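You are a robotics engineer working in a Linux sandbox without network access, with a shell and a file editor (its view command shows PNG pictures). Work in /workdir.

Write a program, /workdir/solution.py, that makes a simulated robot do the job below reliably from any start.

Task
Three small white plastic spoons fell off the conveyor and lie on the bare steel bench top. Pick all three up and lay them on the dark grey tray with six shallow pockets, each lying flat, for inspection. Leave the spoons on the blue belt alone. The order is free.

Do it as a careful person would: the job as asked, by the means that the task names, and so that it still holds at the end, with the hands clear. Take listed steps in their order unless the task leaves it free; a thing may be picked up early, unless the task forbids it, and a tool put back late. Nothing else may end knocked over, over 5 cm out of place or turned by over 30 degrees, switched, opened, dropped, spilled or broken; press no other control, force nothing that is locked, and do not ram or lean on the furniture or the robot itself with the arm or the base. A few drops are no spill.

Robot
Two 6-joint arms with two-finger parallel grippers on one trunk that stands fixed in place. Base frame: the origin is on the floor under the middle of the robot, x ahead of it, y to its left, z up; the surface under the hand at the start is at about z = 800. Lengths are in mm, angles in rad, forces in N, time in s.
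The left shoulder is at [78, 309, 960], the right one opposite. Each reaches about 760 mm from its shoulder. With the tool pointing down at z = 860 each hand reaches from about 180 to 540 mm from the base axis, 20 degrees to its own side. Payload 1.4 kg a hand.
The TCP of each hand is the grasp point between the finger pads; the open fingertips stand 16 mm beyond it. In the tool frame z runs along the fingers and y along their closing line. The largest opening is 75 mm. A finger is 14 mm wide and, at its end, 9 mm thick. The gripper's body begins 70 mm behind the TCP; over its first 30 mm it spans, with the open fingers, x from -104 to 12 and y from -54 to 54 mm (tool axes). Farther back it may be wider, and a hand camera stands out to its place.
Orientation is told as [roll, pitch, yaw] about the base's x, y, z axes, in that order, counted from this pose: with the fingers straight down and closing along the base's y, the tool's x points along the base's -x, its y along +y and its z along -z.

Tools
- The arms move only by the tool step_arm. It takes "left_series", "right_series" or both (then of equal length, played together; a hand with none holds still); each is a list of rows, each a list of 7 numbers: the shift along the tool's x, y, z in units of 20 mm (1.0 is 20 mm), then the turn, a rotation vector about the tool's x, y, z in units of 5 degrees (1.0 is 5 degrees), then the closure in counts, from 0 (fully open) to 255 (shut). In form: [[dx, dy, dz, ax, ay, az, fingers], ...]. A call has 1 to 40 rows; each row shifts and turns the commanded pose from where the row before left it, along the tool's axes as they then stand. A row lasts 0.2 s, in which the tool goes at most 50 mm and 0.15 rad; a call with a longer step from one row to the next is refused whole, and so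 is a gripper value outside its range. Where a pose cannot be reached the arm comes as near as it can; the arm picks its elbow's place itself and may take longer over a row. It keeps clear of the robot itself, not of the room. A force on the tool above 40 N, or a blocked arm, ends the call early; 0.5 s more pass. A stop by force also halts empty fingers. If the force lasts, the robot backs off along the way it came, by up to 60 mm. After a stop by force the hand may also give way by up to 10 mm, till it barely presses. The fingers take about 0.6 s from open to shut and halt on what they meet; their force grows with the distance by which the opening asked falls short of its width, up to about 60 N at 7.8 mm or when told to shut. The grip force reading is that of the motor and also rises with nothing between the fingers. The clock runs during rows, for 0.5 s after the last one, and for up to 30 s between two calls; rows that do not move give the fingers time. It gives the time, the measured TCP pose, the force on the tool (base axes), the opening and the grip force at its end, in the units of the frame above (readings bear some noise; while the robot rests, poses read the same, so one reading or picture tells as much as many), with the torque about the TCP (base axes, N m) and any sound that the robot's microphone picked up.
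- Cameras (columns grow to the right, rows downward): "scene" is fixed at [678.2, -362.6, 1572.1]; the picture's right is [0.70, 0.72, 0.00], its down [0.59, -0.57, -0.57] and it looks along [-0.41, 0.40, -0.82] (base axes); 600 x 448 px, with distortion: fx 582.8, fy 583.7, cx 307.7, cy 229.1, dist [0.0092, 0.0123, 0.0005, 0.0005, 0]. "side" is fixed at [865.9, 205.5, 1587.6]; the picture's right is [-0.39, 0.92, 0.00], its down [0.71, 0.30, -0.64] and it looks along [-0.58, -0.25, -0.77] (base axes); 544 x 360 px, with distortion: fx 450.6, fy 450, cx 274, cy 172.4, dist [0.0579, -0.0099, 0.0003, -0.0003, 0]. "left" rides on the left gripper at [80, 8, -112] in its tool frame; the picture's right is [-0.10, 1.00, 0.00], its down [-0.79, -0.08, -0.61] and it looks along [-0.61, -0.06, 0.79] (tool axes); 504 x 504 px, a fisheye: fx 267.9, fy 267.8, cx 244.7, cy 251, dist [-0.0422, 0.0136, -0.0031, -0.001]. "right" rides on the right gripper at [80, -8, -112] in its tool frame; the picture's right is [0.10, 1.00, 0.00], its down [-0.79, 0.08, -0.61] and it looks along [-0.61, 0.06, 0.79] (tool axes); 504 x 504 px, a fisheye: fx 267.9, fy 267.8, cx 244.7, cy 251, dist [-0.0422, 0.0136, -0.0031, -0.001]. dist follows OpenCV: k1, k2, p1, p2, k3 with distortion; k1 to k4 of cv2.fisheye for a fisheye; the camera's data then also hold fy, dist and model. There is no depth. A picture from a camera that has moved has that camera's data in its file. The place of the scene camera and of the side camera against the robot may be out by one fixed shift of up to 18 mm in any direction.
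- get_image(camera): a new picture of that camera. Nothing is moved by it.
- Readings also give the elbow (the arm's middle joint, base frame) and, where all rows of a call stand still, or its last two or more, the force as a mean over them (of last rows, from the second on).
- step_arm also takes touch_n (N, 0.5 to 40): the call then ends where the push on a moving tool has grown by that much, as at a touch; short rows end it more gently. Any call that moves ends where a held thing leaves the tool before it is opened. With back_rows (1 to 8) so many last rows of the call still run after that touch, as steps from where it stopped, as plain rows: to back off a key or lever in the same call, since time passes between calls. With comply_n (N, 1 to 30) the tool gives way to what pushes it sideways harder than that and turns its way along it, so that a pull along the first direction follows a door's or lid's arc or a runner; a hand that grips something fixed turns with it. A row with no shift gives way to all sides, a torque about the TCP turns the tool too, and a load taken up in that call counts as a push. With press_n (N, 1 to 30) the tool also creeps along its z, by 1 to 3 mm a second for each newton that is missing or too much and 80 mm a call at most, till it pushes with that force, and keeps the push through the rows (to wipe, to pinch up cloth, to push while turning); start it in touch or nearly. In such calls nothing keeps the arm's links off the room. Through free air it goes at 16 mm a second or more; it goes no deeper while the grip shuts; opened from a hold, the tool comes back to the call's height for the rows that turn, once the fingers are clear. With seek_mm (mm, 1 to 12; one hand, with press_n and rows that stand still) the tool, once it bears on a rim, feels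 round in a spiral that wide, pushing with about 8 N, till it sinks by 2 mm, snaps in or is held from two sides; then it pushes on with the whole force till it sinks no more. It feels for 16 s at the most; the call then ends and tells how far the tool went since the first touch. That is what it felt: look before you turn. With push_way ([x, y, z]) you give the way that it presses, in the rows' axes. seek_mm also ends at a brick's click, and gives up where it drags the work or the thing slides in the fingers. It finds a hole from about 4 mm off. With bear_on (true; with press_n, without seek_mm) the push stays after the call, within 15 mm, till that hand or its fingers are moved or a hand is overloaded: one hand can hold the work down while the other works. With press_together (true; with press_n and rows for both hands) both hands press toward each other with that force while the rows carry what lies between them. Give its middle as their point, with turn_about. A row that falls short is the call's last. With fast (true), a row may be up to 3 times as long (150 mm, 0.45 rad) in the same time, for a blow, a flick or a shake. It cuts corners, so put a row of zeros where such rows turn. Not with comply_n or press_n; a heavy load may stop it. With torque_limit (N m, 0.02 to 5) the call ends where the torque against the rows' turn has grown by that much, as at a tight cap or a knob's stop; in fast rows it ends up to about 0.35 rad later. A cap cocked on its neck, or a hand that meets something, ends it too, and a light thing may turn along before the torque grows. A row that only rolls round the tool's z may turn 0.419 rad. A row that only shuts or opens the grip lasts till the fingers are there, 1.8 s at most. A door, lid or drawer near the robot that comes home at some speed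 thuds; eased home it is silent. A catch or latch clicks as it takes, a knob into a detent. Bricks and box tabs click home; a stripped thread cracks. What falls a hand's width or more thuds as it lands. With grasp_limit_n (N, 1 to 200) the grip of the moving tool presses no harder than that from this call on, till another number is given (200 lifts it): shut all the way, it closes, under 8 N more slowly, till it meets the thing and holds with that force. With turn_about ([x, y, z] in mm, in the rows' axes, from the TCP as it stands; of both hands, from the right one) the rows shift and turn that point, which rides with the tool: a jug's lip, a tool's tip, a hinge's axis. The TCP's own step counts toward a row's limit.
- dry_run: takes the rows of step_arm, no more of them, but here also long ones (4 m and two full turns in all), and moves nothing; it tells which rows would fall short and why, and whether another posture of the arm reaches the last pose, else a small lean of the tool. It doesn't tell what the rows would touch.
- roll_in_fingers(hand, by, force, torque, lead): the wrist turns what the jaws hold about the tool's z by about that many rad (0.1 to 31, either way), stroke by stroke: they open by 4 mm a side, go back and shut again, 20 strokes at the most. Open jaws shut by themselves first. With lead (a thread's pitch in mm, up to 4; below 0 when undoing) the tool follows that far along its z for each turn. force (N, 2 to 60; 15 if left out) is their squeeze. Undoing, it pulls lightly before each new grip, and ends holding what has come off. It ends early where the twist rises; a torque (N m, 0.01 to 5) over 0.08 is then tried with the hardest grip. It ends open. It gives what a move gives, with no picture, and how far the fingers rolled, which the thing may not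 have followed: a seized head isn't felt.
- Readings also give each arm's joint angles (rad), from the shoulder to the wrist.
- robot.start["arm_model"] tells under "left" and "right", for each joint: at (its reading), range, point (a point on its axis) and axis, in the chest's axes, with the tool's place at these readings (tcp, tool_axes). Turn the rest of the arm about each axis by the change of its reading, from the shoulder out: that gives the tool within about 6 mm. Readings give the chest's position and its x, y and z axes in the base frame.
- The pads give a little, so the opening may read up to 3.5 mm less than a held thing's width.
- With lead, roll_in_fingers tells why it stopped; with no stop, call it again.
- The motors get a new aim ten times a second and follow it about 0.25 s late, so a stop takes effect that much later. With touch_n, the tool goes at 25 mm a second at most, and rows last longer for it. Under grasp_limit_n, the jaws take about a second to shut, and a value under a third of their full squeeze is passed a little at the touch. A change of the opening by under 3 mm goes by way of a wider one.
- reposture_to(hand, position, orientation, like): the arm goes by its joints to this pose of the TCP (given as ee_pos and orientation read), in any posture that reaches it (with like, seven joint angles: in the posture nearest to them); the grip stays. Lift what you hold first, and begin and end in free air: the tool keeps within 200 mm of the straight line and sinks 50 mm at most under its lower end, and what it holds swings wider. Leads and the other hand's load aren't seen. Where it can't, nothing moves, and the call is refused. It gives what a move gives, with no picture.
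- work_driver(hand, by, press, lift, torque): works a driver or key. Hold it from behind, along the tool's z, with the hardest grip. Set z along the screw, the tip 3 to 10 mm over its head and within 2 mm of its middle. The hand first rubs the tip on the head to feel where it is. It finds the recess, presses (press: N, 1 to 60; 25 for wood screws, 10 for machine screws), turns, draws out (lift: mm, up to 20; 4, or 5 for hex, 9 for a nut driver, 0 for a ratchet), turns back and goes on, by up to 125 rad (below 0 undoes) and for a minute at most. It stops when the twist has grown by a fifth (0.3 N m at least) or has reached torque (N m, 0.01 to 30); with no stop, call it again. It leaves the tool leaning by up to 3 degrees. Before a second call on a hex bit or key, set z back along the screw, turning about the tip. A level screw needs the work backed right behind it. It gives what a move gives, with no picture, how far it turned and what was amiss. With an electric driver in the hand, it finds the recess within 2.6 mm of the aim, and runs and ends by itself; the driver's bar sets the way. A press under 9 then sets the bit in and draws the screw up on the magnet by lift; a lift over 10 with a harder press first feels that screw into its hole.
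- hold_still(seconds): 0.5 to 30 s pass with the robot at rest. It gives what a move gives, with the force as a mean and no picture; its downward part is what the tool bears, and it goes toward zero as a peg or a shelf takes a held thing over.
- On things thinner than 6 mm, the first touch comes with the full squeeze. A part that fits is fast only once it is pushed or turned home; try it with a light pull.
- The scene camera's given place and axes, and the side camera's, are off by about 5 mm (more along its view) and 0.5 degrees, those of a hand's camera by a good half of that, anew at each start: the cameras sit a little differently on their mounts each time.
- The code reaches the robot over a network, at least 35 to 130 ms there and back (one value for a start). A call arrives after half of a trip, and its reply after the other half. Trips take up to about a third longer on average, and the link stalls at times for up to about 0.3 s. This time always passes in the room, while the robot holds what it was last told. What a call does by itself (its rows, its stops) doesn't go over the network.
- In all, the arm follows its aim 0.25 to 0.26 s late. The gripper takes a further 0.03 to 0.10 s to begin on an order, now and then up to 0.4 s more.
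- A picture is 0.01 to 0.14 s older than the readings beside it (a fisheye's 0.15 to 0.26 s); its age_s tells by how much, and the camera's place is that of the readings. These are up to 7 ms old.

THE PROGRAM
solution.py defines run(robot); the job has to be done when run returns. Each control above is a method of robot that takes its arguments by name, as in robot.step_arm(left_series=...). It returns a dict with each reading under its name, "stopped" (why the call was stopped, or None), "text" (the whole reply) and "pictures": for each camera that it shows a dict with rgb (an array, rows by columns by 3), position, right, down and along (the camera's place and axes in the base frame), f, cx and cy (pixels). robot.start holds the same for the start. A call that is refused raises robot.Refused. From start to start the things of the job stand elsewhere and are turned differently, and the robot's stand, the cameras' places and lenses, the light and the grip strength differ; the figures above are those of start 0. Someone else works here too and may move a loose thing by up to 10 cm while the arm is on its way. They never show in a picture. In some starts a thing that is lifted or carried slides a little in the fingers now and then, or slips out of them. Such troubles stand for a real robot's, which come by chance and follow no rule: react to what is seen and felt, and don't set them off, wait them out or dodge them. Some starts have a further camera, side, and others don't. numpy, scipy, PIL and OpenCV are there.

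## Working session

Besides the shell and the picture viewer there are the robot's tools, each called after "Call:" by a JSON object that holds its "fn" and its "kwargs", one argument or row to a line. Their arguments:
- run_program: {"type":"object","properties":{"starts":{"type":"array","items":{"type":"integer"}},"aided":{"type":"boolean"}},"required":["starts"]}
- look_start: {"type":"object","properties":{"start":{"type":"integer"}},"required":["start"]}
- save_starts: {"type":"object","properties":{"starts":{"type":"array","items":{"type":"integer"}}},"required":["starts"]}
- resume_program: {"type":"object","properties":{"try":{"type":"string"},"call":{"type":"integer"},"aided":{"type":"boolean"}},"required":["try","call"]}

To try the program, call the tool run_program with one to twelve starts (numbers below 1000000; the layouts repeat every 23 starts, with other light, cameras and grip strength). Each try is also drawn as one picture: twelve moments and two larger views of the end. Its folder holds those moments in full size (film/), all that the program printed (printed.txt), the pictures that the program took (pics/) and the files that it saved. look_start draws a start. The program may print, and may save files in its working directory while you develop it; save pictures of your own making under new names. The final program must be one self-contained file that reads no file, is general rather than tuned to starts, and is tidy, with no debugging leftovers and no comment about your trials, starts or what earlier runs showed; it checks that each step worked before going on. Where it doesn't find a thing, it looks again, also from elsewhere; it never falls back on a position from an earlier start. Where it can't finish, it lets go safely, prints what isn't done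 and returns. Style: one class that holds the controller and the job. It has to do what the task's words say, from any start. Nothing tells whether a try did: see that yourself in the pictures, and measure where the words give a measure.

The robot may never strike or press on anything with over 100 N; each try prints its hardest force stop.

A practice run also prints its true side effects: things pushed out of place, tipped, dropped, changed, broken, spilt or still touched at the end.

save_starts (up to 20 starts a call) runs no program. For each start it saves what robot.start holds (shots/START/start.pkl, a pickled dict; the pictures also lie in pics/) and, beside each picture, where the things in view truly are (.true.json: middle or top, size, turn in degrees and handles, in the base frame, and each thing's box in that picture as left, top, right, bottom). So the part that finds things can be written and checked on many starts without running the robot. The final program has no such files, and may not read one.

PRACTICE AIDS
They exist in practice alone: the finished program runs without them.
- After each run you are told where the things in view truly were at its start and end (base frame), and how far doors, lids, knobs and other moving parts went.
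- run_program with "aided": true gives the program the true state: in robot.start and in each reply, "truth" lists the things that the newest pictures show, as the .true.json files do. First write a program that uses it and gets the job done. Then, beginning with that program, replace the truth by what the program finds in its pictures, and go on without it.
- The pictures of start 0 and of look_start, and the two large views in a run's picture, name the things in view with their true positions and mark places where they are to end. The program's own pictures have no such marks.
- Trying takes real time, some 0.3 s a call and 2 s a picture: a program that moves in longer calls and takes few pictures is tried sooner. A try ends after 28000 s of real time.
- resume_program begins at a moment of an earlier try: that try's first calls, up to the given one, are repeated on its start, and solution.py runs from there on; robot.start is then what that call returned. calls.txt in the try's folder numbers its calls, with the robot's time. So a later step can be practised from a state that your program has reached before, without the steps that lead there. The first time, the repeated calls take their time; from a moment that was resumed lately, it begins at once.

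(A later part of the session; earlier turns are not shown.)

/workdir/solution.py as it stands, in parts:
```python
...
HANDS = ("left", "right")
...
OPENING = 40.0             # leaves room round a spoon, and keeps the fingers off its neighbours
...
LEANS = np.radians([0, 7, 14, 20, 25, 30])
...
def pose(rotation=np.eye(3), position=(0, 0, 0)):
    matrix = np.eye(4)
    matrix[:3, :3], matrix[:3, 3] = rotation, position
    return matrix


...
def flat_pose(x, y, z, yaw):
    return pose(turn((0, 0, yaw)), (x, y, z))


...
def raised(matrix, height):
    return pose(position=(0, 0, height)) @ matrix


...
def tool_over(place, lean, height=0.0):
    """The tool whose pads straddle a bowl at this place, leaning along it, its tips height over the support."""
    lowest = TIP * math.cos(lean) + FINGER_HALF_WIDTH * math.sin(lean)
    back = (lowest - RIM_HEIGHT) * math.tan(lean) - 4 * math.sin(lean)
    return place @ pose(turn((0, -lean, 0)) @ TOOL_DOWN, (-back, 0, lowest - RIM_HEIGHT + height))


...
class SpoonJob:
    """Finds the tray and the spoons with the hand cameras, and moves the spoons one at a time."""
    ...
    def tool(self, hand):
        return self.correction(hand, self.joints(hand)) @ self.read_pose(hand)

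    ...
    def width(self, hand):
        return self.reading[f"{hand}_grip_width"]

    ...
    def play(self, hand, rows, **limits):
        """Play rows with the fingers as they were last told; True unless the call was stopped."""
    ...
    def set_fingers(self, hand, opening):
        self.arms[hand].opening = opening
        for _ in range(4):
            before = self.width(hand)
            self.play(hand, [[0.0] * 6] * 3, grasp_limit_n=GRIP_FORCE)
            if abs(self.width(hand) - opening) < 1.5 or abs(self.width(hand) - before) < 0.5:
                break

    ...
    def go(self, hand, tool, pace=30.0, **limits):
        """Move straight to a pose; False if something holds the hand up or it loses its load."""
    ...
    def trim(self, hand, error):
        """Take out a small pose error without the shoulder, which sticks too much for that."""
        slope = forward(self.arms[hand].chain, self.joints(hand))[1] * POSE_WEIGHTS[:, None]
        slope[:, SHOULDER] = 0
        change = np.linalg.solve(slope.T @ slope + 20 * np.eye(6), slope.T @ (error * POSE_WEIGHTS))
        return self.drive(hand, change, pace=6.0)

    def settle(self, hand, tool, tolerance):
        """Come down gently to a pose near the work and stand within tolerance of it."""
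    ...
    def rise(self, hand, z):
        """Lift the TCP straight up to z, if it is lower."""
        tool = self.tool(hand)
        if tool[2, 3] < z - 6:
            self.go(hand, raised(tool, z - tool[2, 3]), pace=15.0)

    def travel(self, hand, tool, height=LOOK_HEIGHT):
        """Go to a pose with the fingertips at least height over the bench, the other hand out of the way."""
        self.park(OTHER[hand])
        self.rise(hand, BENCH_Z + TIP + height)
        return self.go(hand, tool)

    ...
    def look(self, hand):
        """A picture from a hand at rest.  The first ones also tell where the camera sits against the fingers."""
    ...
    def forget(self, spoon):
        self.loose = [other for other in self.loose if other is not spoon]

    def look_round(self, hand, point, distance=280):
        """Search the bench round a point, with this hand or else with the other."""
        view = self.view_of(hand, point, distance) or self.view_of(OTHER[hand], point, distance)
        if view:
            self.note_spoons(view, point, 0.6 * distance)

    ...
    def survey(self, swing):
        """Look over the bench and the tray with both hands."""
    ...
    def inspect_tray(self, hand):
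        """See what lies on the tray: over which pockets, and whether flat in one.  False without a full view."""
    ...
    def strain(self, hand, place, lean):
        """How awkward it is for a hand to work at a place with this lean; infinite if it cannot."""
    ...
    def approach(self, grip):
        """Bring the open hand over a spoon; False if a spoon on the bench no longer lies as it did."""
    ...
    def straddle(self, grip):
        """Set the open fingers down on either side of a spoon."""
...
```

```bash
cd /workdir && sed -n 1,420p src/d_job.py
```

```text
# ---------------------------------------------------------------- the job

class SpoonJob:
    """Finds the tray and the spoons with the hand cameras, and moves the spoons one at a time."""

    def __init__(self, robot):
        self.robot, self.reading = robot, robot.start
        self.arms = {hand: SimpleNamespace(
            chain=arm_chain(robot.start, hand),
            errors=np.zeros(9),       # six joint offsets and a shift, learnt from views of the tray
            mount=np.eye(4),          # the camera's true place on the hand against its given one,
            shifts=[],                # and the single measurements of it
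            direction=np.zeros(6),    # the way each joint moved last
            opening=OPENING, span=2 * BOWL[1], parked=False) for hand in HANDS}
        self.sightings = []           # views in which the tray was measured
        self.tray = None              # pose of the middle of the tray's top
        self.loose = []               # spoons on the bench
        self.laid = []                # spoons on the tray
        self.checked = False          # whether that list tells how the tray stands now
        self.bumps = 0
        self.nudges = 0

    # ------------------------------------------------------------ where the hands are

    def joints(self, hand):
        return np.array(self.reading[f"{hand}_joint angles"])[self.arms[hand].chain.used]

    def read_pose(self, hand):
        rotation = Rotation.from_euler("xyz", self.reading[f"{hand}_orientation"]).as_matrix()
        return pose(rotation @ TOOL_DOWN, self.reading[f"{hand}_ee_pos"])

    def correction(self, hand, joints):
        """Takes a pose as it is read at these joint angles to where it truly is."""
        chain, errors = self.arms[hand].chain, self.arms[hand].errors
        return pose(position=errors[6:]) @ forward(chain, joints + errors[:6])[0] @ inverse(forward(chain, joints)[0])

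    def tool(self, hand):
        return self.correction(hand, self.joints(hand)) @ self.read_pose(hand)

    def joints_for(self, hand, tool):
        """The joint readings at which the tool truly has this pose, and whether it is in easy reach."""
        arm = self.arms[hand]
        joints, miss = solve_arm(arm.chain, pose(position=-arm.errors[6:]) @ tool)
        joints = joints - arm.errors[:6]
        spare = np.minimum(joints - arm.chain.limits[:, 0], arm.chain.limits[:, 1] - joints)
        return joints, miss < 1 and spare.min() > 0.1 and spare[ELBOW] > 0.18 and joints[ELBOW] > 0.45

    def width(self, hand):
        return self.reading[f"{hand}_grip_width"]

    def holding(self, hand):
        arm = self.arms[hand]
        return arm.opening == 0 and -5 < self.width(hand) - arm.span < 3

    def bumped(self, hand):
        """Whether the last move ran into something with more than the fingertips."""
        hard_stop = any(word in (self.reading["stopped"] or "") for word in ("its limit", "blocked"))
        return hard_stop or np.linalg.norm(self.reading[f"{hand}_ft_torque"]) > BUMP_TORQUE

    # ------------------------------------------------------------ moving

    def play(self, hand, rows, **limits):
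        """Play rows with the fingers as they were last told; True unless the call was stopped."""
        closure = round(255 * (1 - self.arms[hand].opening / FULL_OPENING))
        for first in range(0, len(rows), 40):
            series = [row + [closure] for row in rows[first:first + 40]]
            self.reading = self.robot.step_arm(**{f"{hand}_series": series}, **limits)
            self.bumps += self.bumped(hand)
            if self.reading["stopped"] or self.bumped(hand):
                return False
        return True

    def set_fingers(self, hand, opening):
        self.arms[hand].opening = opening
        for _ in range(4):
            before = self.width(hand)
            self.play(hand, [[0.0] * 6] * 3, grasp_limit_n=GRIP_FORCE)
            if abs(self.width(hand) - opening) < 1.5 or abs(self.width(hand) - before) < 0.5:
                break

    def drive(self, hand, change, pace=30.0, **limits):
        """Change the joint angles along a straight path of the tool, allowing for the joints' friction."""
        arm, joints = self.arms[hand], self.joints(hand)
        direction = np.where(abs(change) > 0.0015, np.sign(change), arm.direction)
        first = forward(arm.chain, joints + FRICTION * arm.direction)[0]
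        last = forward(arm.chain, joints + change + FRICTION * direction)[0]
        done = self.play(hand, rows_between(first, last, pace), **limits)
        arm.direction, arm.parked = direction * done, False
        return done

    def go(self, hand, tool, pace=30.0, **limits):
        """Move straight to a pose; False if something holds the hand up or it loses its load."""
        for _ in range(6):
            before = self.tool(hand)
            done = self.drive(hand, self.joints_for(hand, tool)[0] - self.joints(hand), pace, **limits)
            if self.bumped(hand):
                return False
            if np.linalg.norm(difference(tool, self.tool(hand))[:3]) < 8:
                return True
            if not done and (not limits or np.linalg.norm(difference(before, self.tool(hand))[:3]) < 2):
                return False     # a guarded move that still gets on was only stopped by friction
        return False

    def trim(self, hand, error):
        """Take out a small pose error without the shoulder, which sticks too much for that."""
        slope = forward(self.arms[hand].chain, self.joints(hand))[1] * POSE_WEIGHTS[:, None]
        slope[:, SHOULDER] = 0
        change = np.linalg.solve(slope.T @ slope + 20 * np.eye(6), slope.T @ (error * POSE_WEIGHTS))
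        return self.drive(hand, change, pace=6.0)

    def settle(self, hand, tool, tolerance):
        """Come down gently to a pose near the work and stand within tolerance of it."""
        if np.linalg.norm(difference(tool, self.tool(hand))[:3]) > 10:
            if not self.go(hand, raised(tool, 6), pace=5.0, touch_n=GUARD_FORCE):
                return False
        for _ in range(6):
            error = difference(tool, self.tool(hand))
            if np.linalg.norm(error[:3] * (1, 1, 0.7)) < tolerance and abs(error[5]) < 0.03:
                break
            if not self.trim(hand, error):
                return False
        return True

    def rise(self, hand, z):
        """Lift the TCP straight up to z, if it is lower."""
        tool = self.tool(hand)
        if tool[2, 3] < z - 6:
            self.go(hand, raised(tool, z - tool[2, 3]), pace=15.0)

    def travel(self, hand, tool, height=LOOK_HEIGHT):
        """Go to a pose with the fingertips at least height over the bench, the other hand out of the way."""
        self.park(OTHER[hand])
        self.rise(hand, BENCH_Z + TIP + height)
        return self.go(hand, tool)

    def park(self, hand):
        if not self.arms[hand].parked:
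            self.rise(hand, BENCH_Z + TIP + 80)
            self.go(hand, pose(TOOL_DOWN, np.array(PARK) * (1, SIDE[hand], 1)), pace=40.0)
            self.arms[hand].parked = True

    def touch_down(self, hand, tool):
        """Lower the fingers in short steps till they rest on something; gives how far over the pose that is."""
        heights = []
        for _ in range(20):
            error = difference(tool, self.tool(hand))
            heights.append(-error[2])
            if heights[-1] < -9 or (len(heights) > 2 and heights[-3] - heights[-1] < 0.7):
                break
            error[2] = -max(1.5, min(4.0, heights[-1] - 2))
            self.trim(hand, error)
        self.trim(hand, np.array([0, 0, 0.5, 0, 0, 0]))
        return heights[-1]

    # ------------------------------------------------------------ looking

    def look(self, hand):
        """A picture from a hand at rest.  The first ones also tell where the camera sits against the fingers."""
        for _ in range(6):
            before = self.read_pose(hand)
            self.reading = self.robot.hold_still(seconds=0.5)
            if np.linalg.norm(difference(before, self.read_pose(hand)) * POSE_WEIGHTS) < 0.6:
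                break
        arm, view = self.arms[hand], make_view(self.robot.get_image(camera=hand)["pictures"][hand])
        view.hand, view.joints, view.given = hand, self.joints(hand), view.pose
        tool = inverse(view.given) @ self.read_pose(hand)
        if len(arm.shifts) < 7 and arm.opening == OPENING:
            fitted = fit_fingers(view, tool, self.width(hand))
            if fitted is not None:
                arm.shifts.append((tool - fitted)[:3, 3])
                arm.mount = pose(position=np.median(arm.shifts, 0))
        hide_gripper(view, inverse(arm.mount) @ tool, self.width(hand))
        return self.located(view)

    def located(self, view):
        view.pose = self.correction(view.hand, view.joints) @ view.given @ self.arms[view.hand].mount
        return view

    def measure_tray(self, view, search=True):
        """Fit the tray where it was, or else wherever it is in the view, and learn from it."""
        fit = self.tray is not None and fit_tray(view, self.tray)
        if not fit and search:
            fit = find_tray(view, SEARCH_AREA)
        if not fit:
            return False
        view.tray = fit
        if fit.quality > 0.8 and fit.edges > 100:
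            self.sightings.append(view)
            self.calibrate()
        seen = self.located(view).pose @ fit.frame
        yaw = heading(seen)
        if self.tray is not None:
            yaw = heading(self.tray) + wrap(yaw - heading(self.tray), math.pi)
        self.tray = flat_pose(*seen[:3, 3], yaw)
        return True

    def calibrate(self):
        """Find the arms' errors from the tray being level, of known height, and mostly where it was before."""
        spread = np.tile(ARM_ERRORS, 2)
        for outlier in (30, 15, 8, 4, 3, 3):
            errors = np.concatenate([self.arms[hand].errors for hand in HANDS])
            terms, earlier = [], []
            for view in self.sightings:
                arm, column = self.arms[view.hand], 9 * HANDS.index(view.hand)
                tool, jacobian = forward(arm.chain, view.joints + arm.errors[:6])
                tray = self.located(view).pose @ view.tray.frame
                slope = np.zeros((6, 18))
                slope[:, column:column + 6] = jacobian
                slope[:3, column:column + 6] += np.cross(jacobian[3:].T, tray[:3, 3] - tool[:3, 3]).T
                slope[:3, column + 6:column + 9] = np.eye(3)
                state = np.r_[tray[:3, 3] - (0, 0, TRAY_Z), -tray[1, 2], tray[0, 2], heading(tray)]
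                far = max(np.linalg.norm(view.tray.frame[:3, 3]) / 220, 1)
                noise = np.array([1.5, 1.5, far, 0.006, 0.006, 0.01]) * far
                terms.append((state[2:5] / noise[2:5], slope[2:5] / noise[2:5, None]))
                for other_state, other_slope, other_noise in earlier[-3:]:
                    change, both = state - other_state, 1.5 * np.hypot(noise, other_noise)
                    change[5] = wrap(change[5], math.pi)
                    terms.append(((change / both)[[0, 1, 5]], ((slope - other_slope) / both[:, None])[[0, 1, 5]]))
                earlier.append((state, slope, noise))
            normal, gradient = np.diag(spread ** -2), errors / spread ** 2
            for miss, slope in terms:
                weight = 1 / (1 + miss @ miss / outlier ** 2) ** 2
                normal, gradient = normal + weight * slope.T @ slope, gradient + weight * slope.T @ miss
            for hand, values in zip(HANDS, np.split(errors - np.linalg.solve(normal, gradient), 2)):
                self.arms[hand].errors = values

    def view_of(self, hand, point, distance, swing=0.0):
        """A picture that shows a point from this distance, clear of the fingers; None if out of reach."""
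        base = self.arms[hand].chain.points[0]
        yaw = math.atan2(point[1] - base[1], point[0] - base[0]) + swing * SIDE[hand]
        sight = np.array([80.0, 0, -112]) + distance * np.array([-0.17, 0, 0.985])
        for lean in np.radians([0, 10, 20, 30, 40]):
            rotation = turn((0, 0, yaw)) @ turn((0, -lean, 0)) @ TOOL_DOWN
            tool = pose(rotation, (point[0], point[1], BENCH_Z) - rotation @ sight)
            if self.joints_for(hand, tool)[1] and not overhang(tool, CONVEYOR_X):
                self.travel(hand, tool, 80)
                return self.look(hand)
        return None

    def note_spoons(self, view, centre, radius):
        """Bring the list of loose spoons up to date round a point."""
        area = [(max(low, at - radius), min(high, at + radius)) for (low, high), at in zip(SEARCH_AREA, centre)]
        for spoon in self.loose:
            inside = all(low < at < high for (low, high), at in zip(area, spoon.pose[:2, 3]))
            near = np.linalg.norm(spoon.pose[:3, 3] - view.pose[:3, 3]) < 240
            if inside and near and in_sight(view, apply(spoon.pose, SPOON_OUTLINE)):
                spoon.score = 0.0
        for found in find_spoons(view, area, BENCH_Z + RIM_HEIGHT):
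            spoon = next((spoon for spoon in self.loose if gap(spoon.pose, found.pose) < 24), None)
            if spoon is None:
                self.loose.append(SimpleNamespace(tries=0, **vars(found)))
            elif found.score > spoon.score - 0.05:
                spoon.pose, spoon.flipped, spoon.score = found.pose, found.flipped, max(found.score, spoon.score)
        self.loose = [spoon for spoon in self.loose if spoon.score > 0 and self.off_tray(spoon.pose) > 0]

    def forget(self, spoon):
        self.loose = [other for other in self.loose if other is not spoon]

    def look_round(self, hand, point, distance=280):
        """Search the bench round a point, with this hand or else with the other."""
        view = self.view_of(hand, point, distance) or self.view_of(OTHER[hand], point, distance)
        if view:
            self.note_spoons(view, point, 0.6 * distance)

    def off_tray(self, place):
        """How far a place lies outside the tray's edge."""
        if self.tray is None:
            return math.inf
        return (abs((inverse(self.tray) @ place)[:2, 3]) - np.array(TRAY_SIZE) / 2).max()

    def survey(self, swing):
        """Look over the bench and the tray with both hands."""
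        views = []
        for hand in HANDS:
            for x, y in SURVEY_POINTS:
                view = self.view_of(hand, (x, y * SIDE[hand]), 270, swing)
                if view:
                    self.measure_tray(view)
                    views.append((view, (x, y * SIDE[hand])))
            for turned in (swing + 0.8, swing - 0.5):
                view = self.tray is not None and self.view_of(hand, self.tray[:2, 3], 230, turned)
                if view:
                    self.measure_tray(view)
        for view, point in views:
            self.note_spoons(self.located(view), point, 190)

    def inspect_tray(self, hand):
        """See what lies on the tray: over which pockets, and whether flat in one.  False without a full view."""
        corners = np.c_[POCKETS * (1.8, 1.3), np.zeros(len(POCKETS))]
        for looker, swing in ((hand, 0.0), (hand, 0.0), (hand, 0.6), (OTHER[hand], 0.0)):
            view = self.tray is not None and self.view_of(looker, self.tray[:2, 3], 240, swing)
            if view and self.measure_tray(view) and in_sight(view, apply(self.tray, corners)):
                break
        else:
            return False
        self.loose, self.laid = [spoon for spoon in self.loose if self.off_tray(spoon.pose) > 0], []
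        area = [(at - 100, at + 100) for at in self.tray[:2, 3]]
        for spoon in find_spoons(view, area, self.tray[2, 3] - 0.5, spacing=16):
            shade = np.median(sample(view.grey, pixels(view, apply(spoon.pose, SPOON_OUTLINE[:3] / 2))))
            pale = shade > (view.tray.dark + view.tray.bright) / 2
            if pale and spoon.score > CLOSE_SCORE and self.off_tray(spoon.pose) < 0:
                outline = apply(inverse(self.tray) @ spoon.pose, SPOON_OUTLINE)
                beyond = (abs(outline[:, None, :2] - POCKETS) - np.array(POCKET_SIZE) / 2).max(2)
                spoon.pockets, spoon.seated = np.flatnonzero(beyond.min(0) < 0), beyond.max(0).min() < 1.2
                self.laid.append(spoon)
        return True

    # ------------------------------------------------------------ planning

    def pocket(self, index):
        """Pose of the middle of a pocket, at the height of the rim of a spoon that lies on the ribs."""
        return self.tray @ flat_pose(*POCKETS[index], RIM_HEIGHT, 0)

    def free_pockets(self, but=None):
        """The pockets that no spoon, other than the one named, lies in or over."""
        taken = {index for spoon in self.laid if spoon is not but for index in spoon.pockets}
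        return [index for index in range(len(POCKETS)) if index not in taken]

    def strain(self, hand, place, lean):
        """How awkward it is for a hand to work at a place with this lean; infinite if it cannot."""
        for height in (0, LOOK_HEIGHT):
            joints, reached = self.joints_for(hand, tool_over(place, lean, height))
            if not reached:
                return math.inf
        things = [place] if self.off_tray(place) > 0 else map(self.pocket, range(len(POCKETS)))
        conveyor = max(CONVEYOR_X, max(thing[0, 3] for thing in things) + CONVEYOR_GAP) - 8 * min(self.bumps, 4)
        risk = overhang(tool_over(place, lean), conveyor)
        return 2 * max(joints[ELBOW] - 2.5, 0) + 0.15 * joints[WRIST_ROLL] ** 2 + 0.1 * risk

    def best_pocket(self, hand, lean):
        """The easiest free pocket for a hand, as (strain, pocket, turn of the hand against the tray)."""
        options = []
        for index, turned in itertools.product(self.free_pockets(), (0, math.pi)):
            hides_tray = POCKETS[index, 0] * math.cos(turned) < 0
            strain = self.strain(hand, self.pocket(index) @ flat_pose(0, 0, 0, turned), lean)
            options.append((strain + 0.15 * hides_tray, index, turned))
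        return min(options, default=(math.inf, None, 0))

    def crowded(self, spoon, place, opening):
        """Whether a spoon leans on the tray, or a finger that comes down at this place would land on something."""
        feet = [place @ flat_pose(x, side * (opening / 2 + y), 0, 0)
                for x, y, side in itertools.product((-8, 8), (0, 9), (-1, 1))]
        on_spoon = any(np.linalg.norm((inverse(other.pose) @ foot)[:2, 3] / (BOWL[0] + 6, BOWL[1] + 2)) < 1
                       for other in self.loose if other is not spoon for foot in feet)
        leaning = any(self.off_tray(spoon.pose @ pose(position=point)) < -3 for point in SPOON_OUTLINE)
        return on_spoon or leaning or any(self.off_tray(foot) < 1.5 for foot in feet)

    def grips(self, spoon, pockets):
        """The ways to take a spoon, best first.  One taken by its ends, or out of reach of the pockets, is relayed."""
        grips = []
        for skew, opening, extra in GRIPS:
            if grips and not spoon.tries and grips[0].cost < extra:
                break
            for hand, turned in itertools.product(HANDS, (skew, skew + math.pi)):
                place = spoon.pose @ flat_pose(0, 0, 0, turned)
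                if opening > OPENING:
                    place = spoon.pose @ flat_pose(-STUB / 2, 0, 0, turned)
                if self.crowded(spoon, place, opening):
                    continue
                onward = {lean: pockets[hand, lean] if opening <= OPENING else math.inf for lean in LEANS}
                cost, lean = min((3 * lean + min(onward[lean], RELAY_COST) + self.strain(hand, place, lean), lean)
                                 for lean in LEANS)
                if cost < math.inf:
                    grips.append(SimpleNamespace(
                        cost=cost + extra, spoon=spoon, hand=hand, lean=lean, opening=opening,
                        offset=inverse(spoon.pose) @ place, relay=onward[lean] > RELAY_COST))
            grips.sort(key=lambda grip: grip.cost)
        return grips

    def plan(self, spoons):
        """A grip on that one of the likeliest spoons which leaves the least choice; None if there is none."""
        pockets = {(hand, lean): self.best_pocket(hand, lean)[0] for hand in HANDS for lean in LEANS}
        choices = []
        for spoon in spoons:
            grips = len(choices) < SPOONS - len(self.laid) and self.grips(spoon, pockets)
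            if grips:
                choices.append(grips[spoon.tries // 2 % len(grips)])
        return max(choices, key=lambda grip: min(grip.cost, 2.5) - 3 * grip.spoon.tries, default=None)

    def room(self, place, spoon):
        """How much bare bench a spoon would have round it at a place."""
        others = [gap(place, other.pose) - BOWL[0] for other in self.loose if other is not spoon]
        return min(others + [self.off_tray(place)])

    def free_spot(self, grip):
        """A clear place in the middle of the bench, or else where the held spoon came from."""
        for y, x in itertools.product(sorted(range(-200, 201, 40), key=abs), MIDDLE):
            place = flat_pose(x, y, BENCH_Z + RIM_HEIGHT, 0)
            if self.room(place, grip.spoon) > 50 and self.strain(grip.hand, place, grip.lean) < 2:
                return place
        return grip.spoon.pose @ grip.offset

    # ------------------------------------------------------------ picking and laying

    def find_again(self, hand, spoon, reach):
        """Measure a spoon that lies just under the fingers; False if it is not there."""
        found = match_spoon(self.look(hand), spoon.pose, spoon.flipped, reach, reach / 25)
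        if found.score > SPOON_SCORE:
            spoon.pose = found.pose
        return found.score > SPOON_SCORE

    def approach(self, grip):
        """Bring the open hand over a spoon; False if a spoon on the bench no longer lies as it did."""
        hand, spoon, planned = grip.hand, grip.spoon, grip.spoon.pose
        if self.arms[hand].opening != grip.opening:
            self.set_fingers(hand, grip.opening)
        if not self.travel(hand, tool_for(grip, LOOK_HEIGHT)):
            return False
        if self.off_tray(planned) > 0:
            self.note_spoons(self.look(hand), planned[:2, 3], 50)
        return spoon.score > CLOSE_SCORE and abs(wrap(heading(spoon.pose) - heading(planned))) < 0.4

    def hover(self, grip, height):
        """Line the open fingers up just over a spoon, going by the pictures; False if that does not work."""
        for _ in range(4):
            if not (self.settle(grip.hand, tool_for(grip, height), 1.5) and self.find_again(grip.hand, grip.spoon, 9)):
                break
            if gap(tool_for(grip, 0), self.tool(grip.hand)) < 3.5:
```

```bash
cd /workdir && sed -n 420,612p src/d_job.py; cat src/z_dev.py
```

```text
            if gap(tool_for(grip, 0), self.tool(grip.hand)) < 3.5:
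                return True
        return False

    def straddle(self, grip):
        """Set the open fingers down on either side of a spoon."""
        hand, spoon = grip.hand, grip.spoon
        for _ in range(3):
            if not self.hover(grip, AIM_HEIGHT):
                break
            # The touch tells the bench's height better than the joints do.
            spoon.pose = raised(spoon.pose, self.touch_down(hand, tool_for(grip, 0)))
            if abs(spoon.pose[2, 3] - BENCH_Z - RIM_HEIGHT) > 9 or not self.find_again(hand, spoon, 7):
                break
            if gap(tool_for(grip, 0), self.tool(hand)) < 3.5:
                return True
        return False

    def pick(self, grip):
        """Take a spoon; gives its pose in the tool's axes, or None."""
        hand, spoon = grip.hand, grip.spoon
        spoon.tries += 1
        if not (self.approach(grip) and self.straddle(grip)):
            return None
        self.set_fingers(hand, 0)
        self.arms[hand].span = 2 * BOWL[1] if grip.opening <= OPENING else 2 * BOWL[0] + STUB
        if not self.holding(hand):
            self.set_fingers(hand, grip.opening)
            return None
        self.forget(spoon)
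        tool = self.tool(hand)
        centred = apply(tool, (inverse(tool) @ spoon.pose)[:3, 3] * (1, 0, 1))
        return inverse(tool) @ flat_pose(*centred, heading(tool) + math.pi * (grip.offset[0, 0] < 0))

    def put_down(self, hand, place, lean):
        """Set the held spoon down on the bench and let go."""
        if self.travel(hand, tool_over(place, lean, CARRY_HEIGHT), CARRY_HEIGHT) and self.holding(hand):
            if self.settle(hand, tool_over(place, lean, AIM_HEIGHT), 2.0):
                self.touch_down(hand, tool_over(place, lean))
        self.set_fingers(hand, self.arms[hand].span + 12)

    def lay(self, grip, held):
        """Carry the held spoon to a free pocket and let it go just over the ribs; False if that did not work."""
        hand, chosen_at, low = grip.hand, None, False

        def aim(height):
            place = self.pocket(index) @ flat_pose(0, 0, height, turned + math.pi * (held[0, 0] > 0))
            return place @ flat_pose(STUB / 2, 0, 0, 0)

        for _ in range(10):
            if chosen_at is None or gap(chosen_at, self.tray) > 10:
                strain, index, turned = self.best_pocket(hand, grip.lean)
                if strain == math.inf:
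                    return False
                chosen_at, low = self.tray, False
                moved = self.travel(hand, aim(CARRY_HEIGHT - TRAY_HEIGHT) @ inverse(held), CARRY_HEIGHT)
            else:
                moved, low = self.settle(hand, aim(RELEASE_HEIGHT) @ inverse(held), 0.9), True
            view = self.look(hand)
            if not self.holding(hand):
                return False
            found = match_spoon(view, self.tool(hand) @ held, grip.spoon.flipped, 8, 0.3)
            if found.score > SURE_SCORE:
                held = inverse(self.tool(hand)) @ found.pose
            if not self.measure_tray(view):
                view, chosen_at = self.view_of(hand, self.tray[:2, 3], 260), None
                if not (view and self.measure_tray(view)):
                    return False
                continue
            miss = inverse(aim(RELEASE_HEIGHT)) @ self.tool(hand) @ held
            if low and (abs(miss[:3, 3]) < RELEASE_TOLERANCE).all() and abs(heading(miss)) < 0.07:
                self.set_fingers(hand, OPENING)
                return True
            if not moved:
                chosen_at = None
        return False

    def transfer(self, grip):
        """Move one spoon on its way, and look at what has come of it."""
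        hand, held = grip.hand, self.pick(grip)
        if held is None:
            self.look_round(hand, grip.spoon.pose[:2, 3])
            return
        if grip.relay or not self.lay(grip, held):
            if self.holding(hand):
                self.put_down(hand, self.free_spot(grip), grip.lean)
            point = self.tool(hand)[:2, 3]
            self.rise(hand, BENCH_Z + TIP + LOOK_HEIGHT)
            self.set_fingers(hand, OPENING)
            self.look_round(hand, point)
        self.checked = self.inspect_tray(hand)

    # ------------------------------------------------------------ putting right what has fallen badly

    def slide(self, spoon, goal):
        """Slide a spoon toward another pose with both fingertips on its top; gives the hand that was meant to."""
        options = []
        for hand, lean, turned in itertools.product(HANDS, LEANS[:3], (-math.pi / 2, math.pi / 2)):
            strain = max(self.strain(hand, place @ flat_pose(0, 0, 0, turned), lean) for place in (spoon.pose, goal))
            options.append((strain + 6 * lean, hand, lean, turned))
        cost, hand, lean, turned = min(options)
        offset, step = flat_pose(-STUB / 2, 0, 0, turned), inverse(spoon.pose) @ goal
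        grip = SimpleNamespace(spoon=spoon, hand=hand, lean=lean, opening=OPENING, offset=offset)
        if cost < math.inf and self.approach(grip) and self.hover(grip, AIM_HEIGHT + RIM_HEIGHT):
            self.set_fingers(hand, SLIDE_OPENING)
            self.touch_down(hand, tool_for(grip, RIM_HEIGHT))
            target = spoon.pose @ step @ inverse(spoon.pose) @ self.tool(hand)
            for _ in range(3):
                target[2, 3] = self.tool(hand)[2, 3]
                change = self.joints_for(hand, target)[0] - self.joints(hand)
                if not self.drive(hand, change, pace=4.0, press_n=SLIDE_FORCE) or gap(target, self.tool(hand)) < 2:
                    break
            self.rise(hand, BENCH_Z + TIP + LOOK_HEIGHT)
            self.set_fingers(hand, OPENING)
        return hand

    def slide_clear(self, spoon):
        """Slide a spoon that the fingers cannot get round to the nearest open place on the bench."""
        def merit(goal):
            way = [self.room(spoon.pose + (goal - spoon.pose) * share, spoon) for share in (0, 0.25, 0.5, 0.75, 1)]
            safe = min(x, MIDDLE[0]) - 5 < goal[0, 3] < max(x, MIDDLE[1]) + 5 and min(way) > way[0] - 2
            return safe, min(way[-1], 40) - 0.1 * gap(goal, spoon.pose)

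        x = spoon.pose[0, 3]
        spoon.tries += 1
        goal = max((pose(position=(far * math.cos(angle), far * math.sin(angle), 0)) @ spoon.pose
                    for far in (20, 35, 50, 75, 100) for angle in np.arange(24) * math.pi / 12), key=merit)
        hand = self.slide(spoon, goal)
        self.look_round(hand, goal[:2, 3], 225)
        self.checked = self.inspect_tray(hand)

    def seat(self, spoon):
        """Slide a spoon that lies askew on the tray into the nearest free pocket."""
        def effort(goal):
            return gap(goal, spoon.pose) + 40 * abs(wrap(heading(goal) - heading(spoon.pose)))

        self.nudges += 1
        spoon.pose = raised(spoon.pose, 4)
        goals = [self.pocket(index) @ flat_pose(0, 0, 0, turned) @ flat_pose(STUB / 2, 0, 0, 0)
                 for index in self.free_pockets(but=spoon) for turned in (0, math.pi)]
        if goals:
            self.checked = self.inspect_tray(self.slide(spoon, min(goals, key=effort)))

    # ------------------------------------------------------------ the whole job

    def work(self):
        surveys = 0
        for _ in range(ROUNDS):
            askew = [spoon for spoon in self.laid if not spoon.seated and self.nudges < NUDGES]
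            likely = [spoon for spoon in sorted(self.loose, key=lambda spoon: 0.05 * spoon.tries - spoon.score)
                      if spoon.score > SURE_SCORE - 0.02 * (surveys - 1) and spoon.tries < 3 + 2 * surveys]
            clue = max((spoon for spoon in self.loose if not spoon.tries), key=lambda spoon: spoon.score, default=None)
            if self.checked and askew:
                self.seat(askew[0])
            elif self.checked and len(self.laid) >= SPOONS:
                return
            elif self.checked and likely:
                grip = self.plan(likely)
                if grip:
                    self.transfer(grip)
                else:
                    self.slide_clear(likely[0])
            elif self.checked and clue:
                clue.tries += 1
                self.look_round(HANDS[int(clue.pose[1, 3] < 0)], clue.pose[:2, 3], 225)
            elif surveys < len(SURVEY_TURNS):
                self.survey(SURVEY_TURNS[surveys])
                self.checked = self.inspect_tray(HANDS[-1])
                surveys += 1
            else:
                return

    def run(self):
        try:
            self.work()
        except self.robot.Refused as refusal:
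            print(f"The robot refused a move: {refusal}")
        for hand in HANDS:
            if self.holding(hand):
                self.touch_down(hand, raised(self.tool(hand), BENCH_Z + TIP - self.tool(hand)[2, 3]))
                self.set_fingers(hand, self.arms[hand].span + 12)
            self.park(hand)
        seated = sum(spoon.seated for spoon in self.laid)
        if not self.checked:
            print("Not done: the tray could not be " + ("found." if self.tray is None else "checked."))
        elif seated >= SPOONS:
            print("Done: all three spoons lie flat in pockets of the tray.")
        else:
            print(f"Not done: {len(self.laid)} of {SPOONS} spoons lie on the tray, {seated} of them flat in a pocket.")


def run(robot):
    SpoonJob(robot).run()


# ======== development tail: logging only
import pickle, time, functools
np.set_printoptions(precision=2, suppress=True, linewidth=200)
_LOG = []
_JOB = []
class _Proxy:
    def __init__(s, r): s._r = r; s.start = r.start; s.Refused = r.Refused; s.n = 0; _LOG.append(('start', r.start))
    def __getattr__(s, name):
        f = getattr(s._r, name)
        def g(**k):
            o = f(**k); s.n += 1
            _LOG.append((name, {a: b for a, b in o.items() if a != 'text'}))
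            if o.get('stopped'): print('   STOP', s.n, o['stopped'][:150])
            if 'sound' in o.get('text', '') or 'thud' in o.get('text', ''): print('   SOUND', s.n, [l for l in o['text'].split('\n') if 'sound' in l or 'thud' in l])
            return o
        return g
def _p(m): return '(%.1f %.1f %.1f %.0f)' % (*m[:3, 3], math.degrees(heading(m)))
def _wrap(name, show):
    if not hasattr(SpoonJob, name): return
    f = getattr(SpoonJob, name)
    def g(self, *a, **k):
        n = self.robot.n; t = time.process_time()
        o = f(self, *a, **k)
        try: txt = show(self, o, *a, **k)
        except Exception as e: txt = 'ERR %r' % e
        if txt: print('[%d-%d t%.0f cpu%.1f] %s %s' % (n, self.robot.n, self.reading['clock'], time.process_time() - t, name, txt))
        return o
    setattr(SpoonJob, name, g)
def _loose(j): return ' '.join('%s%.2f/%d%s' % (_p(s.pose), s.score, s.tries, 'F' * s.flipped) for s in j.loose)
def _laid(j): return ' '.join('%s%s%s%s' % (s.pockets, _p(inverse(j.tray) @ s.pose) if not s.seated else '', 'F' * s.flipped, '' if s.seated else 'ASKEW%.2f' % s.score) for s in j.laid)
def _err(j, h, tool): e = difference(tool, j.tool(h)); return '%s %s deg' % (e[:3].round(1), np.degrees(e[3:]).round(1))
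_wrap('measure_tray', lambda j, o, v, *a, **k: '%s %s' % (v.hand, 'q%.2f n%d d%.0f %s tilt %s' % (v.tray.quality, v.tray.edges, np.linalg.norm(v.tray.frame[:3, 3]), _p(j.tray), np.degrees((v.pose @ v.tray.frame)[:2, 2]).round(1)) if o else 'none'))
_wrap('survey', lambda j, o, *a: _loose(j) + ''.join('\n     %s %s %s mount %s' % (h, np.degrees(j.arms[h].errors[:6]).round(1), j.arms[h].errors[6:].round(1), j.arms[h].mount[:3, 3].round(1)) for h in HANDS))
_wrap('note_spoons', lambda j, o, *a, **k: _loose(j))
_wrap('inspect_tray', lambda j, o, *a: '%s laid %s | %s' % (o, _laid(j), _loose(j)))
_wrap('plan', lambda j, o, *a: o and '%s %s turned %.0f lean %.0f open %.0f cost %.2f%s' % (o.hand, _p(o.spoon.pose), math.degrees(heading(o.offset)), math.degrees(o.lean), o.opening, o.cost, ' RELAY' * bool(o.relay)) or 'none')
_wrap('go', lambda j, o, h, t, *a, **k: '' if o else 'FAILED %s %s %s' % (h, _p(t), _err(j, h, t)))
_wrap('settle', lambda j, o, h, t, *a, **k: _err(j, h, t) + ' F %s' % j.reading[h + '_ft_force'])
_wrap('touch_down', lambda j, o, h, t, *a, **k: 'h %.1f ' % o + _err(j, h, t) + ' F %s' % j.reading[h + '_ft_force'])
_wrap('set_fingers', lambda j, o, h, w: '%s %s -> %s f %s at %s' % (h, w, j.reading[h + '_grip_width'], j.reading[h + '_grasp_force'], _p(j.tool(h))))
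_wrap('pick', lambda j, o, *a: 'none' if o is None else str(o if isinstance(o, bool) else o[:3, 3].round(1)))
_wrap('slide', lambda j, o, s, g: '%s %s -> %s' % (o, _p(s.pose), _p(g)))
_wrap('bumped', lambda j, o, h: o and 'BUMP %s %s' % (j.reading[h + '_ft_force'], j.reading[h + '_ft_torque']))
_wrap('drive', lambda j, o, h, *a, **k: 'press_n' in k and 'PRESS %s at %s F %s' % (o, _p(j.tool(h)), j.reading[h + '_ft_force']))
_wrap('lay', lambda j, o, *a: str(o))
_match = match_spoon
def match_spoon(view, guess, *a, **k):
    o = _match(view, guess, *a, **k)
    if len(a) > 2: print('     match %.2f %s moved %s' % (o.score, _p(o.pose), _p(inverse(guess) @ o.pose)))
    return o
_look = SpoonJob.look
def _look2(self, hand, *a, **k):
    v = _look(self, hand, *a, **k); _LOG.append(('view', dict(n=self.robot.n, hand=hand, pose=v.pose, tool=self.tool(hand), tray=self.tray, mount=self.arms[hand].mount))); return v
SpoonJob.look = _look2
_drive = SpoonJob.drive
def _drive2(self, hand, change, *a, **k):
    arm = self.arms[hand]; q = self.joints(hand); d = arm.direction.copy(); t0 = self.tool(hand)
    o = _drive(self, hand, change, *a, **k)
    _LOG.append(('drive', dict(n=self.robot.n, hand=hand, q=q, change=change, before=d, after=arm.direction.copy(), got=self.joints(hand) - q, done=o, k=k, a=a, t0=t0, t1=self.tool(hand), holding=self.holding(hand)))); return o
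SpoonJob.drive = _drive2
_run = run
def run(robot):
    import io, contextlib, traceback
    out = io.StringIO()
    try:
        with contextlib.redirect_stdout(out): _run(_Proxy(robot))
    finally:
        pickle.dump(_LOG, open('log.pkl', 'wb')); open('trace.txt', 'w').write(out.getvalue()); print(out.getvalue().strip().split('\n')[-1])
```

```bash
cd /workdir && cat harness_flip.py mkresume.py ed.py tr.sh tr2.sh tt.py show.py; ls runs | tail -40
```

```text
# ======== practice harness: ways to take an upturned spoon
def _true_near(j, hand, p):
    t = [x for x in j.robot.get_image(camera=hand).get('truth', []) if x['name'] == 'plastic spoon']
    x = min(t, key=lambda x: math.dist(x['centre'][:2], p), default=None)
    return x and (x['centre'], x['yaw'], x['tilt'])
def _flip(j):
    rng = np.random.default_rng(1)
    for k in range(14):
        spoon = max(j.loose, key=lambda s: s.score)
        if spoon.flipped: return
        hand = 'right'
        turned = min((0, math.pi), key=lambda t: j.strain(hand, spoon.pose @ flat_pose(0, 0, 0, t), 0))
        grip = SimpleNamespace(spoon=spoon, hand=hand, lean=0, opening=OPENING, offset=flat_pose(0, 0, 0, turned))
        if j.approach(grip) and j.straddle(grip):
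            j.set_fingers(hand, 0); j.forget(spoon)
            j.travel(hand, tool_over(flat_pose(430, -170, 805.5, 0.0), 0.3, 50), 35)
            j.go(hand, tool_over(flat_pose(430, -170, 805.5, 0.0), 1.0, rng.uniform(45, 65)))
            j.set_fingers(hand, OPENING)
            j.go(hand, tool_over(flat_pose(400, -170, 805.5, 0.0), 0.3, 90))
        j.look_round(hand, (410, -170))
        print('EXP drop', _true_near(j, hand, (410, -170)))
def _work(j):
    j.survey(0.0); j.checked = j.inspect_tray('right')
    for x, turned, force, press, lean in _VARIANTS:
        _flip(j)
        spoon = max(j.loose, key=lambda s: s.score)
        hand = min(HANDS, key=lambda h: j.strain(h, spoon.pose @ flat_pose(x, 0, 0, turned), lean))
        st = j.strain(hand, spoon.pose @ flat_pose(x, 0, 0, turned), lean)
        if st == math.inf: print('EXP unreachable', x, turned); continue
        grip = SimpleNamespace(spoon=spoon, hand=hand, lean=lean, opening=OPENING, offset=flat_pose(x, 0, 0, turned))
        if not (j.approach(grip) and j.straddle(grip)): print('EXP no straddle', x, turned); j.look_round(hand, spoon.pose[:2, 3], 225); continue
        z0 = j.tool(hand)[2, 3]
        if press: j.trim(hand, np.array([0, 0, -press, 0, 0, 0]))
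        global GRIP_FORCE; GRIP_FORCE = force
        j.set_fingers(hand, 0); w = j.width(hand); z1 = j.tool(hand)[2, 3]; f = j.reading[hand + '_grasp_force']
        t = j.tool(hand); j.rise(hand, 860); j.go(hand, pose(position=(0, -40, 0)) @ j.tool(hand)); j.go(hand, raised(t, 35)); j.look(hand)
        print('EXP', (x, round(turned), force, press, lean), 'flipped', spoon.flipped, 'width', w, f, 'then', j.width(hand), 'rose %.1f' % (z1 - z0), _true_near(j, hand, spoon.pose[:2, 3]))
        j.settle(hand, raised(t, 2), 1.5); j.set_fingers(hand, OPENING); j.rise(hand, 880)
        j.look_round(hand, spoon.pose[:2, 3], 225)
SpoonJob.work = _work
SpoonJob.holding = lambda j, h: False
_P = math.pi
_VARIANTS = [(-28, _P, 12, 0, 0), (-28, _P, 5, 0, 0), (-24, _P, 12, 0, 0), (-31, _P, 12, 0, 0), (-20, _P, 12, 0, 0), (-10, _P, 5, 0, 0), (0, _P, 3, 2, 0), (-28, _P, 12, 0, 0.3), (-28, 0, 12, 0, 0)]
import pickle,sys
S=pickle.load(open(f'runs/{sys.argv[1]}/log.pkl','rb'))[0][1]
extra={k:S[k] for k in ('arm_model','chest axes','chest position')}
src=''.join(open(f).read() for f in ['src/a_head.py','src/b_tray.py','src/c_spoon.py','src/d_job.py','src/z_dev.py']+sys.argv[2:])
src+=f'''

_EXTRA = {extra!r}
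_run2 = run
class _R:
    def __init__(s, r):
        s._r = r; s.Refused = r.Refused; s.start = dict(r.hold_still(seconds=0.5)); s.start.update(_EXTRA)
    def __getattr__(s, n): return getattr(s._r, n)
def run(robot): _run2(_R(robot))
'''
open('solution.py','w').write(src)
class Ed:
    def __init__(s,p): s.p=p; s.s=open(p).read()
    def rep(s,a,b,cnt=1):
        assert s.s.count(a)==cnt,(s.s.count(a),a); s.s=s.s.replace(a,b); s.save()
    def between(s,a,b,new):
        i=s.s.index(a); j=s.s.index(b,i); s.s=s.s[:i]+new+s.s[j:]; s.save()
    def save(s): open(s.p,'w').write(s.s)
A,B,C,D,Z=(Ed('src/'+n) for n in ('a_head.py','b_tray.py','c_spoon.py','d_job.py','z_dev.py'))
#!/bin/bash
# brief trace of runs
for d in "$@"; do echo "== $d"; grep -E "plan |slide |BUMP|STOP|SOUND|FAILED|pick none|lay False|inspect_tray|tray (left|right) none|one:|survey" runs/$d/trace.txt | sed -E 's/ cpu[0-9.]+//; s/ 805.5//g; s/; the commanded pose.*//' | cut -c1-${W:-170}; done
#!/bin/bash
# trace of one run between two call numbers
sed -E 's/ cpu[0-9.]+//; s/ 805.5//g; s/; the commanded pose.*//' runs/$1/trace.txt | awk -v a=$2 -v b=$3 '{ if (match($0,/^\[[0-9]+-[0-9]+/)) { split(substr($0,2,RLENGTH-1),p,"-"); cur=p[2]+0 } if (cur>=a && cur<=b) print }' | grep -v ${X:-note_spoons} | cut -c1-${W:-150}
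import sys,re,pickle,glob,math
for pat in sys.argv[1:]:
  for r in sorted(glob.glob('runs/'+pat)):
    L=pickle.load(open(r+'/log.pkl','rb')); T={}
    for i,(t,o) in enumerate(L):
        if t=='view': T[o['n']]=L[i-1][1].get('truth')
    print('==',r)
    for l in open(r+'/trace.txt'):
        l=re.sub(r' cpu[0-9.]+','',l.rstrip()).replace(' 805.5','').replace('; the commanded','#').split('#')[0]
        l=re.sub(r'(\d)\.\d(?=[ )])',r'\1',l)
        if 'inspect_tray' in l:
            n=int(re.match(r'\[\d+-(\d+)',l)[1]); t=T.get(n) or []
            tr=[x for x in t if x['name']=='sample tray']; s=''
            if tr:
                c=tr[0]['centre']; a=math.radians(tr[0]['yaw'])
                for x in t:
                    dx,dy=x['centre'][0]-c[0],x['centre'][1]-c[1]
                    if x['name']=='plastic spoon' and math.hypot(dx,dy)<125 and (x['centre'][2]!=808 or x['tilt'] not in (0,180)):
                        s+=' (%.0f %.0f %.0f y%.0f t%d)'%(dx*math.cos(a)+dy*math.sin(a),dy*math.cos(a)-dx*math.sin(a),x['centre'][2],(x['yaw']-tr[0]['yaw']+180)%360-180,x['tilt'])
            print(l.split('|')[0].replace('inspect_tray True ',''),'TRUE',s)
        elif re.search(r'plan |slide |BUMP|STOP|FAILED|pick none|one:|DROPPED|\] survey',l): print(l[:110].replace('at tray coords','').replace(' open 40',''))
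exec(open('dev.py').read())
ims=[];cache={}
for a in sys.argv[1:]:
    r,ns=a.split(':'); V=logviews(glob.glob('runs/'+r)[0])
    for n in ns.split(','):
        k=min(V,key=lambda k:abs(k-int(n))); im=V[k].rgb[:400].copy(); cv2.putText(im,f'{r} {k}',(4,14),0,.5,(255,255,0)); ims.append(im)
sheet(ims,min(3,len(ims)),'v/a.png')
009_start6
009_start8
010_start1
010_start10
010_start11
010_start12
010_start2
010_start4
010_start7
010_start9
011_start13
011_start14
011_start15
011_start17
011_start18
011_start19
011_start21
011_start22
012_start17
013_start14
013_start19
014_start25
014_start38
014_start41
014_start43
014_start44
014_start45
015_start33
015_start34
015_start36
015_start37
015_start40
015_start42
016_start26
016_start30
016_start31
016_start33
016_start36
017_start33
018_start33
```

```bash
cd /workdir && grep EXP runs/017_start33/trace.txt; echo; grep EXP runs/018_start33/trace.txt; ls runs/018_start33 runs/018_start33/film; tail -5 runs/018_start33/calls.txt
```

```text
EXP (-28, 3, 12, 0, 0) flipped False width 11.5 13.1 then 11.5 rose -0.5 ([333.0, -68.0, 837.0], 119.0, 1)
EXP (-28, 3, 5, 0, 0) flipped False width 11.9 7.5 then 12.5 rose -0.4 ([336.0, -66.0, 837.0], 124.0, 1)
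EXP (-24, 3, 12, 0, 0) flipped False width 13.5 13.6 then 13.5 rose -0.8 ([339.0, -65.0, 837.0], 125.0, 1)
EXP (-31, 3, 12, 0, 0) flipped False width 9.7 13.9 then 9.7 rose -0.3 ([337.0, -65.0, 838.0], 130.0, 0)
EXP (-20, 3, 12, 0, 0) flipped False width 11.6 7.6 then 11.6 rose -0.5 ([335.0, -57.0, 839.0], 125.0, 1)
EXP (-10, 3, 5, 0, 0) flipped False width 24.3 7.3 then 24.3 rose -0.1 ([337.0, -53.0, 837.0], 124.0, 0)
EXP (0, 3, 3, 2, 0) flipped False width 25.2 7.2 then 0.7 rose -0.6 ([304.0, -129.0, 803.0], -52.0, 0)
EXP (-28, 3, 12, 0, 0.3) flipped False width 12.0 15.3 then 11.9 rose -0.3 ([303.0, -129.0, 837.0], -51.0, 1)
EXP (-28, 0, 12, 0, 0) flipped False width 12.7 9.4 then 12.4 rose -0.5 ([305.0, -130.0, 837.0], -52.0, 1)

EXP drop ([490.0, -163.0, 803.0], 36.0, 0)
EXP drop ([509.0, -138.0, 803.0], 4.0, 180)
EXP drop ([509.0, -138.0, 803.0], 4.0, 180)
EXP unreachable -28 3.141592653589793
EXP unreachable -28 3.141592653589793
EXP unreachable -24 3.141592653589793
EXP unreachable -31 3.141592653589793
EXP unreachable -20 3.141592653589793
EXP unreachable -10 3.141592653589793
EXP unreachable 0 3.141592653589793
EXP unreachable -28 3.141592653589793
EXP (-28, 0, 12, 0, 0) flipped True width 0.2 17.8 then 0.2 rose 0.5 ([563.0, -128.0, 803.0], -68.0, 0)
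runs/018_start33:
calls.txt
film
film.png
log.pkl
pics
printed.txt
solution.py
trace.txt

runs/018_start33/film:
00_282s.png
01_299s.png
02_315s.png
03_334s.png
04_367s.png
05_386s.png
06_409s.png
07_433s.png
08_457s.png
09_481s.png
10_509s.png
11_509s.png
334 498.9 s step_arm
335 501.2 s step_arm
336 502.3 s hold_still
337 502.4 s get_image
338 509.4 s step_arm
```

```bash
cd /workdir && cat > harness_flip.py <<'EOF'


# ======== practice harness: ways to take an upturned spoon
def _true_near(j, hand, p):
    t = [x for x in j.robot.get_image(camera=hand).get('truth', []) if x['name'] == 'plastic spoon']
    x = min(t, key=lambda x: math.dist(x['centre'][:2], p), default=None)
    return x and (x['centre'], x['yaw'], x['tilt'])
_rng = np.random.default_rng(2)
def _best(j):
    for k in range(3):
        if j.loose: return max(j.loose, key=lambda s: s.score - 0.0005 * math.dist(s.pose[:2, 3], (420, -170)))
        j.look_round('right', [(380, -170), (480, -170), (420, -60)][k])
def _flip(j):
    global GRIP_FORCE
    for k in range(14):
        GRIP_FORCE = 12
        spoon = _best(j)
        if spoon.flipped: return
        hand = 'right'
        _, turned, lean = min((j.strain(hand, spoon.pose @ flat_pose(0, 0, 0, t), l) + 3 * l, t, l) for t in (0, math.pi) for l in LEANS)
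        grip = SimpleNamespace(spoon=spoon, hand=hand, lean=lean, opening=OPENING, offset=flat_pose(0, 0, 0, turned))
        if j.approach(grip) and j.straddle(grip):
            j.set_fingers(hand, 0); j.forget(spoon)
            at = flat_pose(365, -170, 805.5, 0.0)
            j.travel(hand, tool_over(at, 0.3, 50), 35)
            j.go(hand, tool_over(at, min(1.0 + lean, 1.15), _rng.uniform(45, 65)))
            j.set_fingers(hand, OPENING)
            j.go(hand, tool_over(flat_pose(380, -170, 805.5, 0.0), 0.3, 90))
        j.look_round(hand, (410, -170))
        print('EXP drop', _true_near(j, hand, (410, -170)))
def _work(j):
    global GRIP_FORCE
    j.survey(0.0); j.checked = j.inspect_tray('right')
    for x, skew, force, press, dz in _VARIANTS:
        _flip(j)
        spoon = _best(j)
        opening = 66.0 if skew else OPENING
        st, hand, turned, lean = min((j.strain(h, spoon.pose @ flat_pose(x, 0, 0, t), l) + 5 * l, h, t, l) for h in HANDS for t in (skew, skew + math.pi) for l in LEANS)
        if st == math.inf: print('EXP unreachable', x, turned); continue
        grip = SimpleNamespace(spoon=spoon, hand=hand, lean=lean, opening=opening, offset=flat_pose(x, 0, 0, turned))
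        if not (j.approach(grip) and j.straddle(grip)): print('EXP no straddle', x, turned); j.look_round(hand, spoon.pose[:2, 3], 225); continue
        if dz: j.trim(hand, np.array([0, 0, dz, 0, 0, 0]))
        z0 = j.tool(hand)[2, 3]
        GRIP_FORCE = force
        if press:
            j.play(hand, [[0.0] * 6] * 6, press_n=press, grasp_limit_n=force)
            z0 = j.tool(hand)[2, 3]
            j.arms[hand].opening = 0
            j.play(hand, [[0.0] * 6] * 14, press_n=press, grasp_limit_n=force)
        j.set_fingers(hand, 0); w = j.width(hand); z1 = j.tool(hand)[2, 3]; f = j.reading[hand + '_grasp_force']; F = j.reading[hand + '_ft_force']
        j.look(hand); n = j.robot.n
        t = j.tool(hand); j.rise(hand, 860); j.go(hand, pose(position=(0, -40, 0)) @ j.tool(hand)); j.go(hand, raised(t, 35)); j.look(hand)
        print('EXP', n, (x, round(skew, 1), force, press, dz), hand, round(turned), round(lean, 2), 'flipped', spoon.flipped, 'width', w, f, F, 'then', j.width(hand), 'rose %.1f' % (z1 - z0), _true_near(j, hand, spoon.pose[:2, 3]))
        j.settle(hand, raised(t, 2), 1.5); j.set_fingers(hand, opening); j.rise(hand, 880); j.set_fingers(hand, OPENING)
        j.look_round(hand, spoon.pose[:2, 3], 225)
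SpoonJob.work = _work
SpoonJob.holding = lambda j, h: False
_P = math.pi
_VARIANTS = [(0, 0, 4, 0, 0), (0, 0, 4, 10, 0), (0, 0, 12, 15, 0), (-5, _P / 2, 4, 10, 0), (-28, 0, 4, 0, 0), (-28, 0, 4, 10, 0), (-12, 0, 4, 0, 3.5), (-24, 0, 7, 10, 0), (-20, 0, 7, 0, 3), (-5, 0, 7, 0, 4.5)]
EOF
python mkresume.py 016_start33 harness_flip.py && python -c "import ast;ast.parse(open('solution.py').read())"
```

```text
(no output)
```

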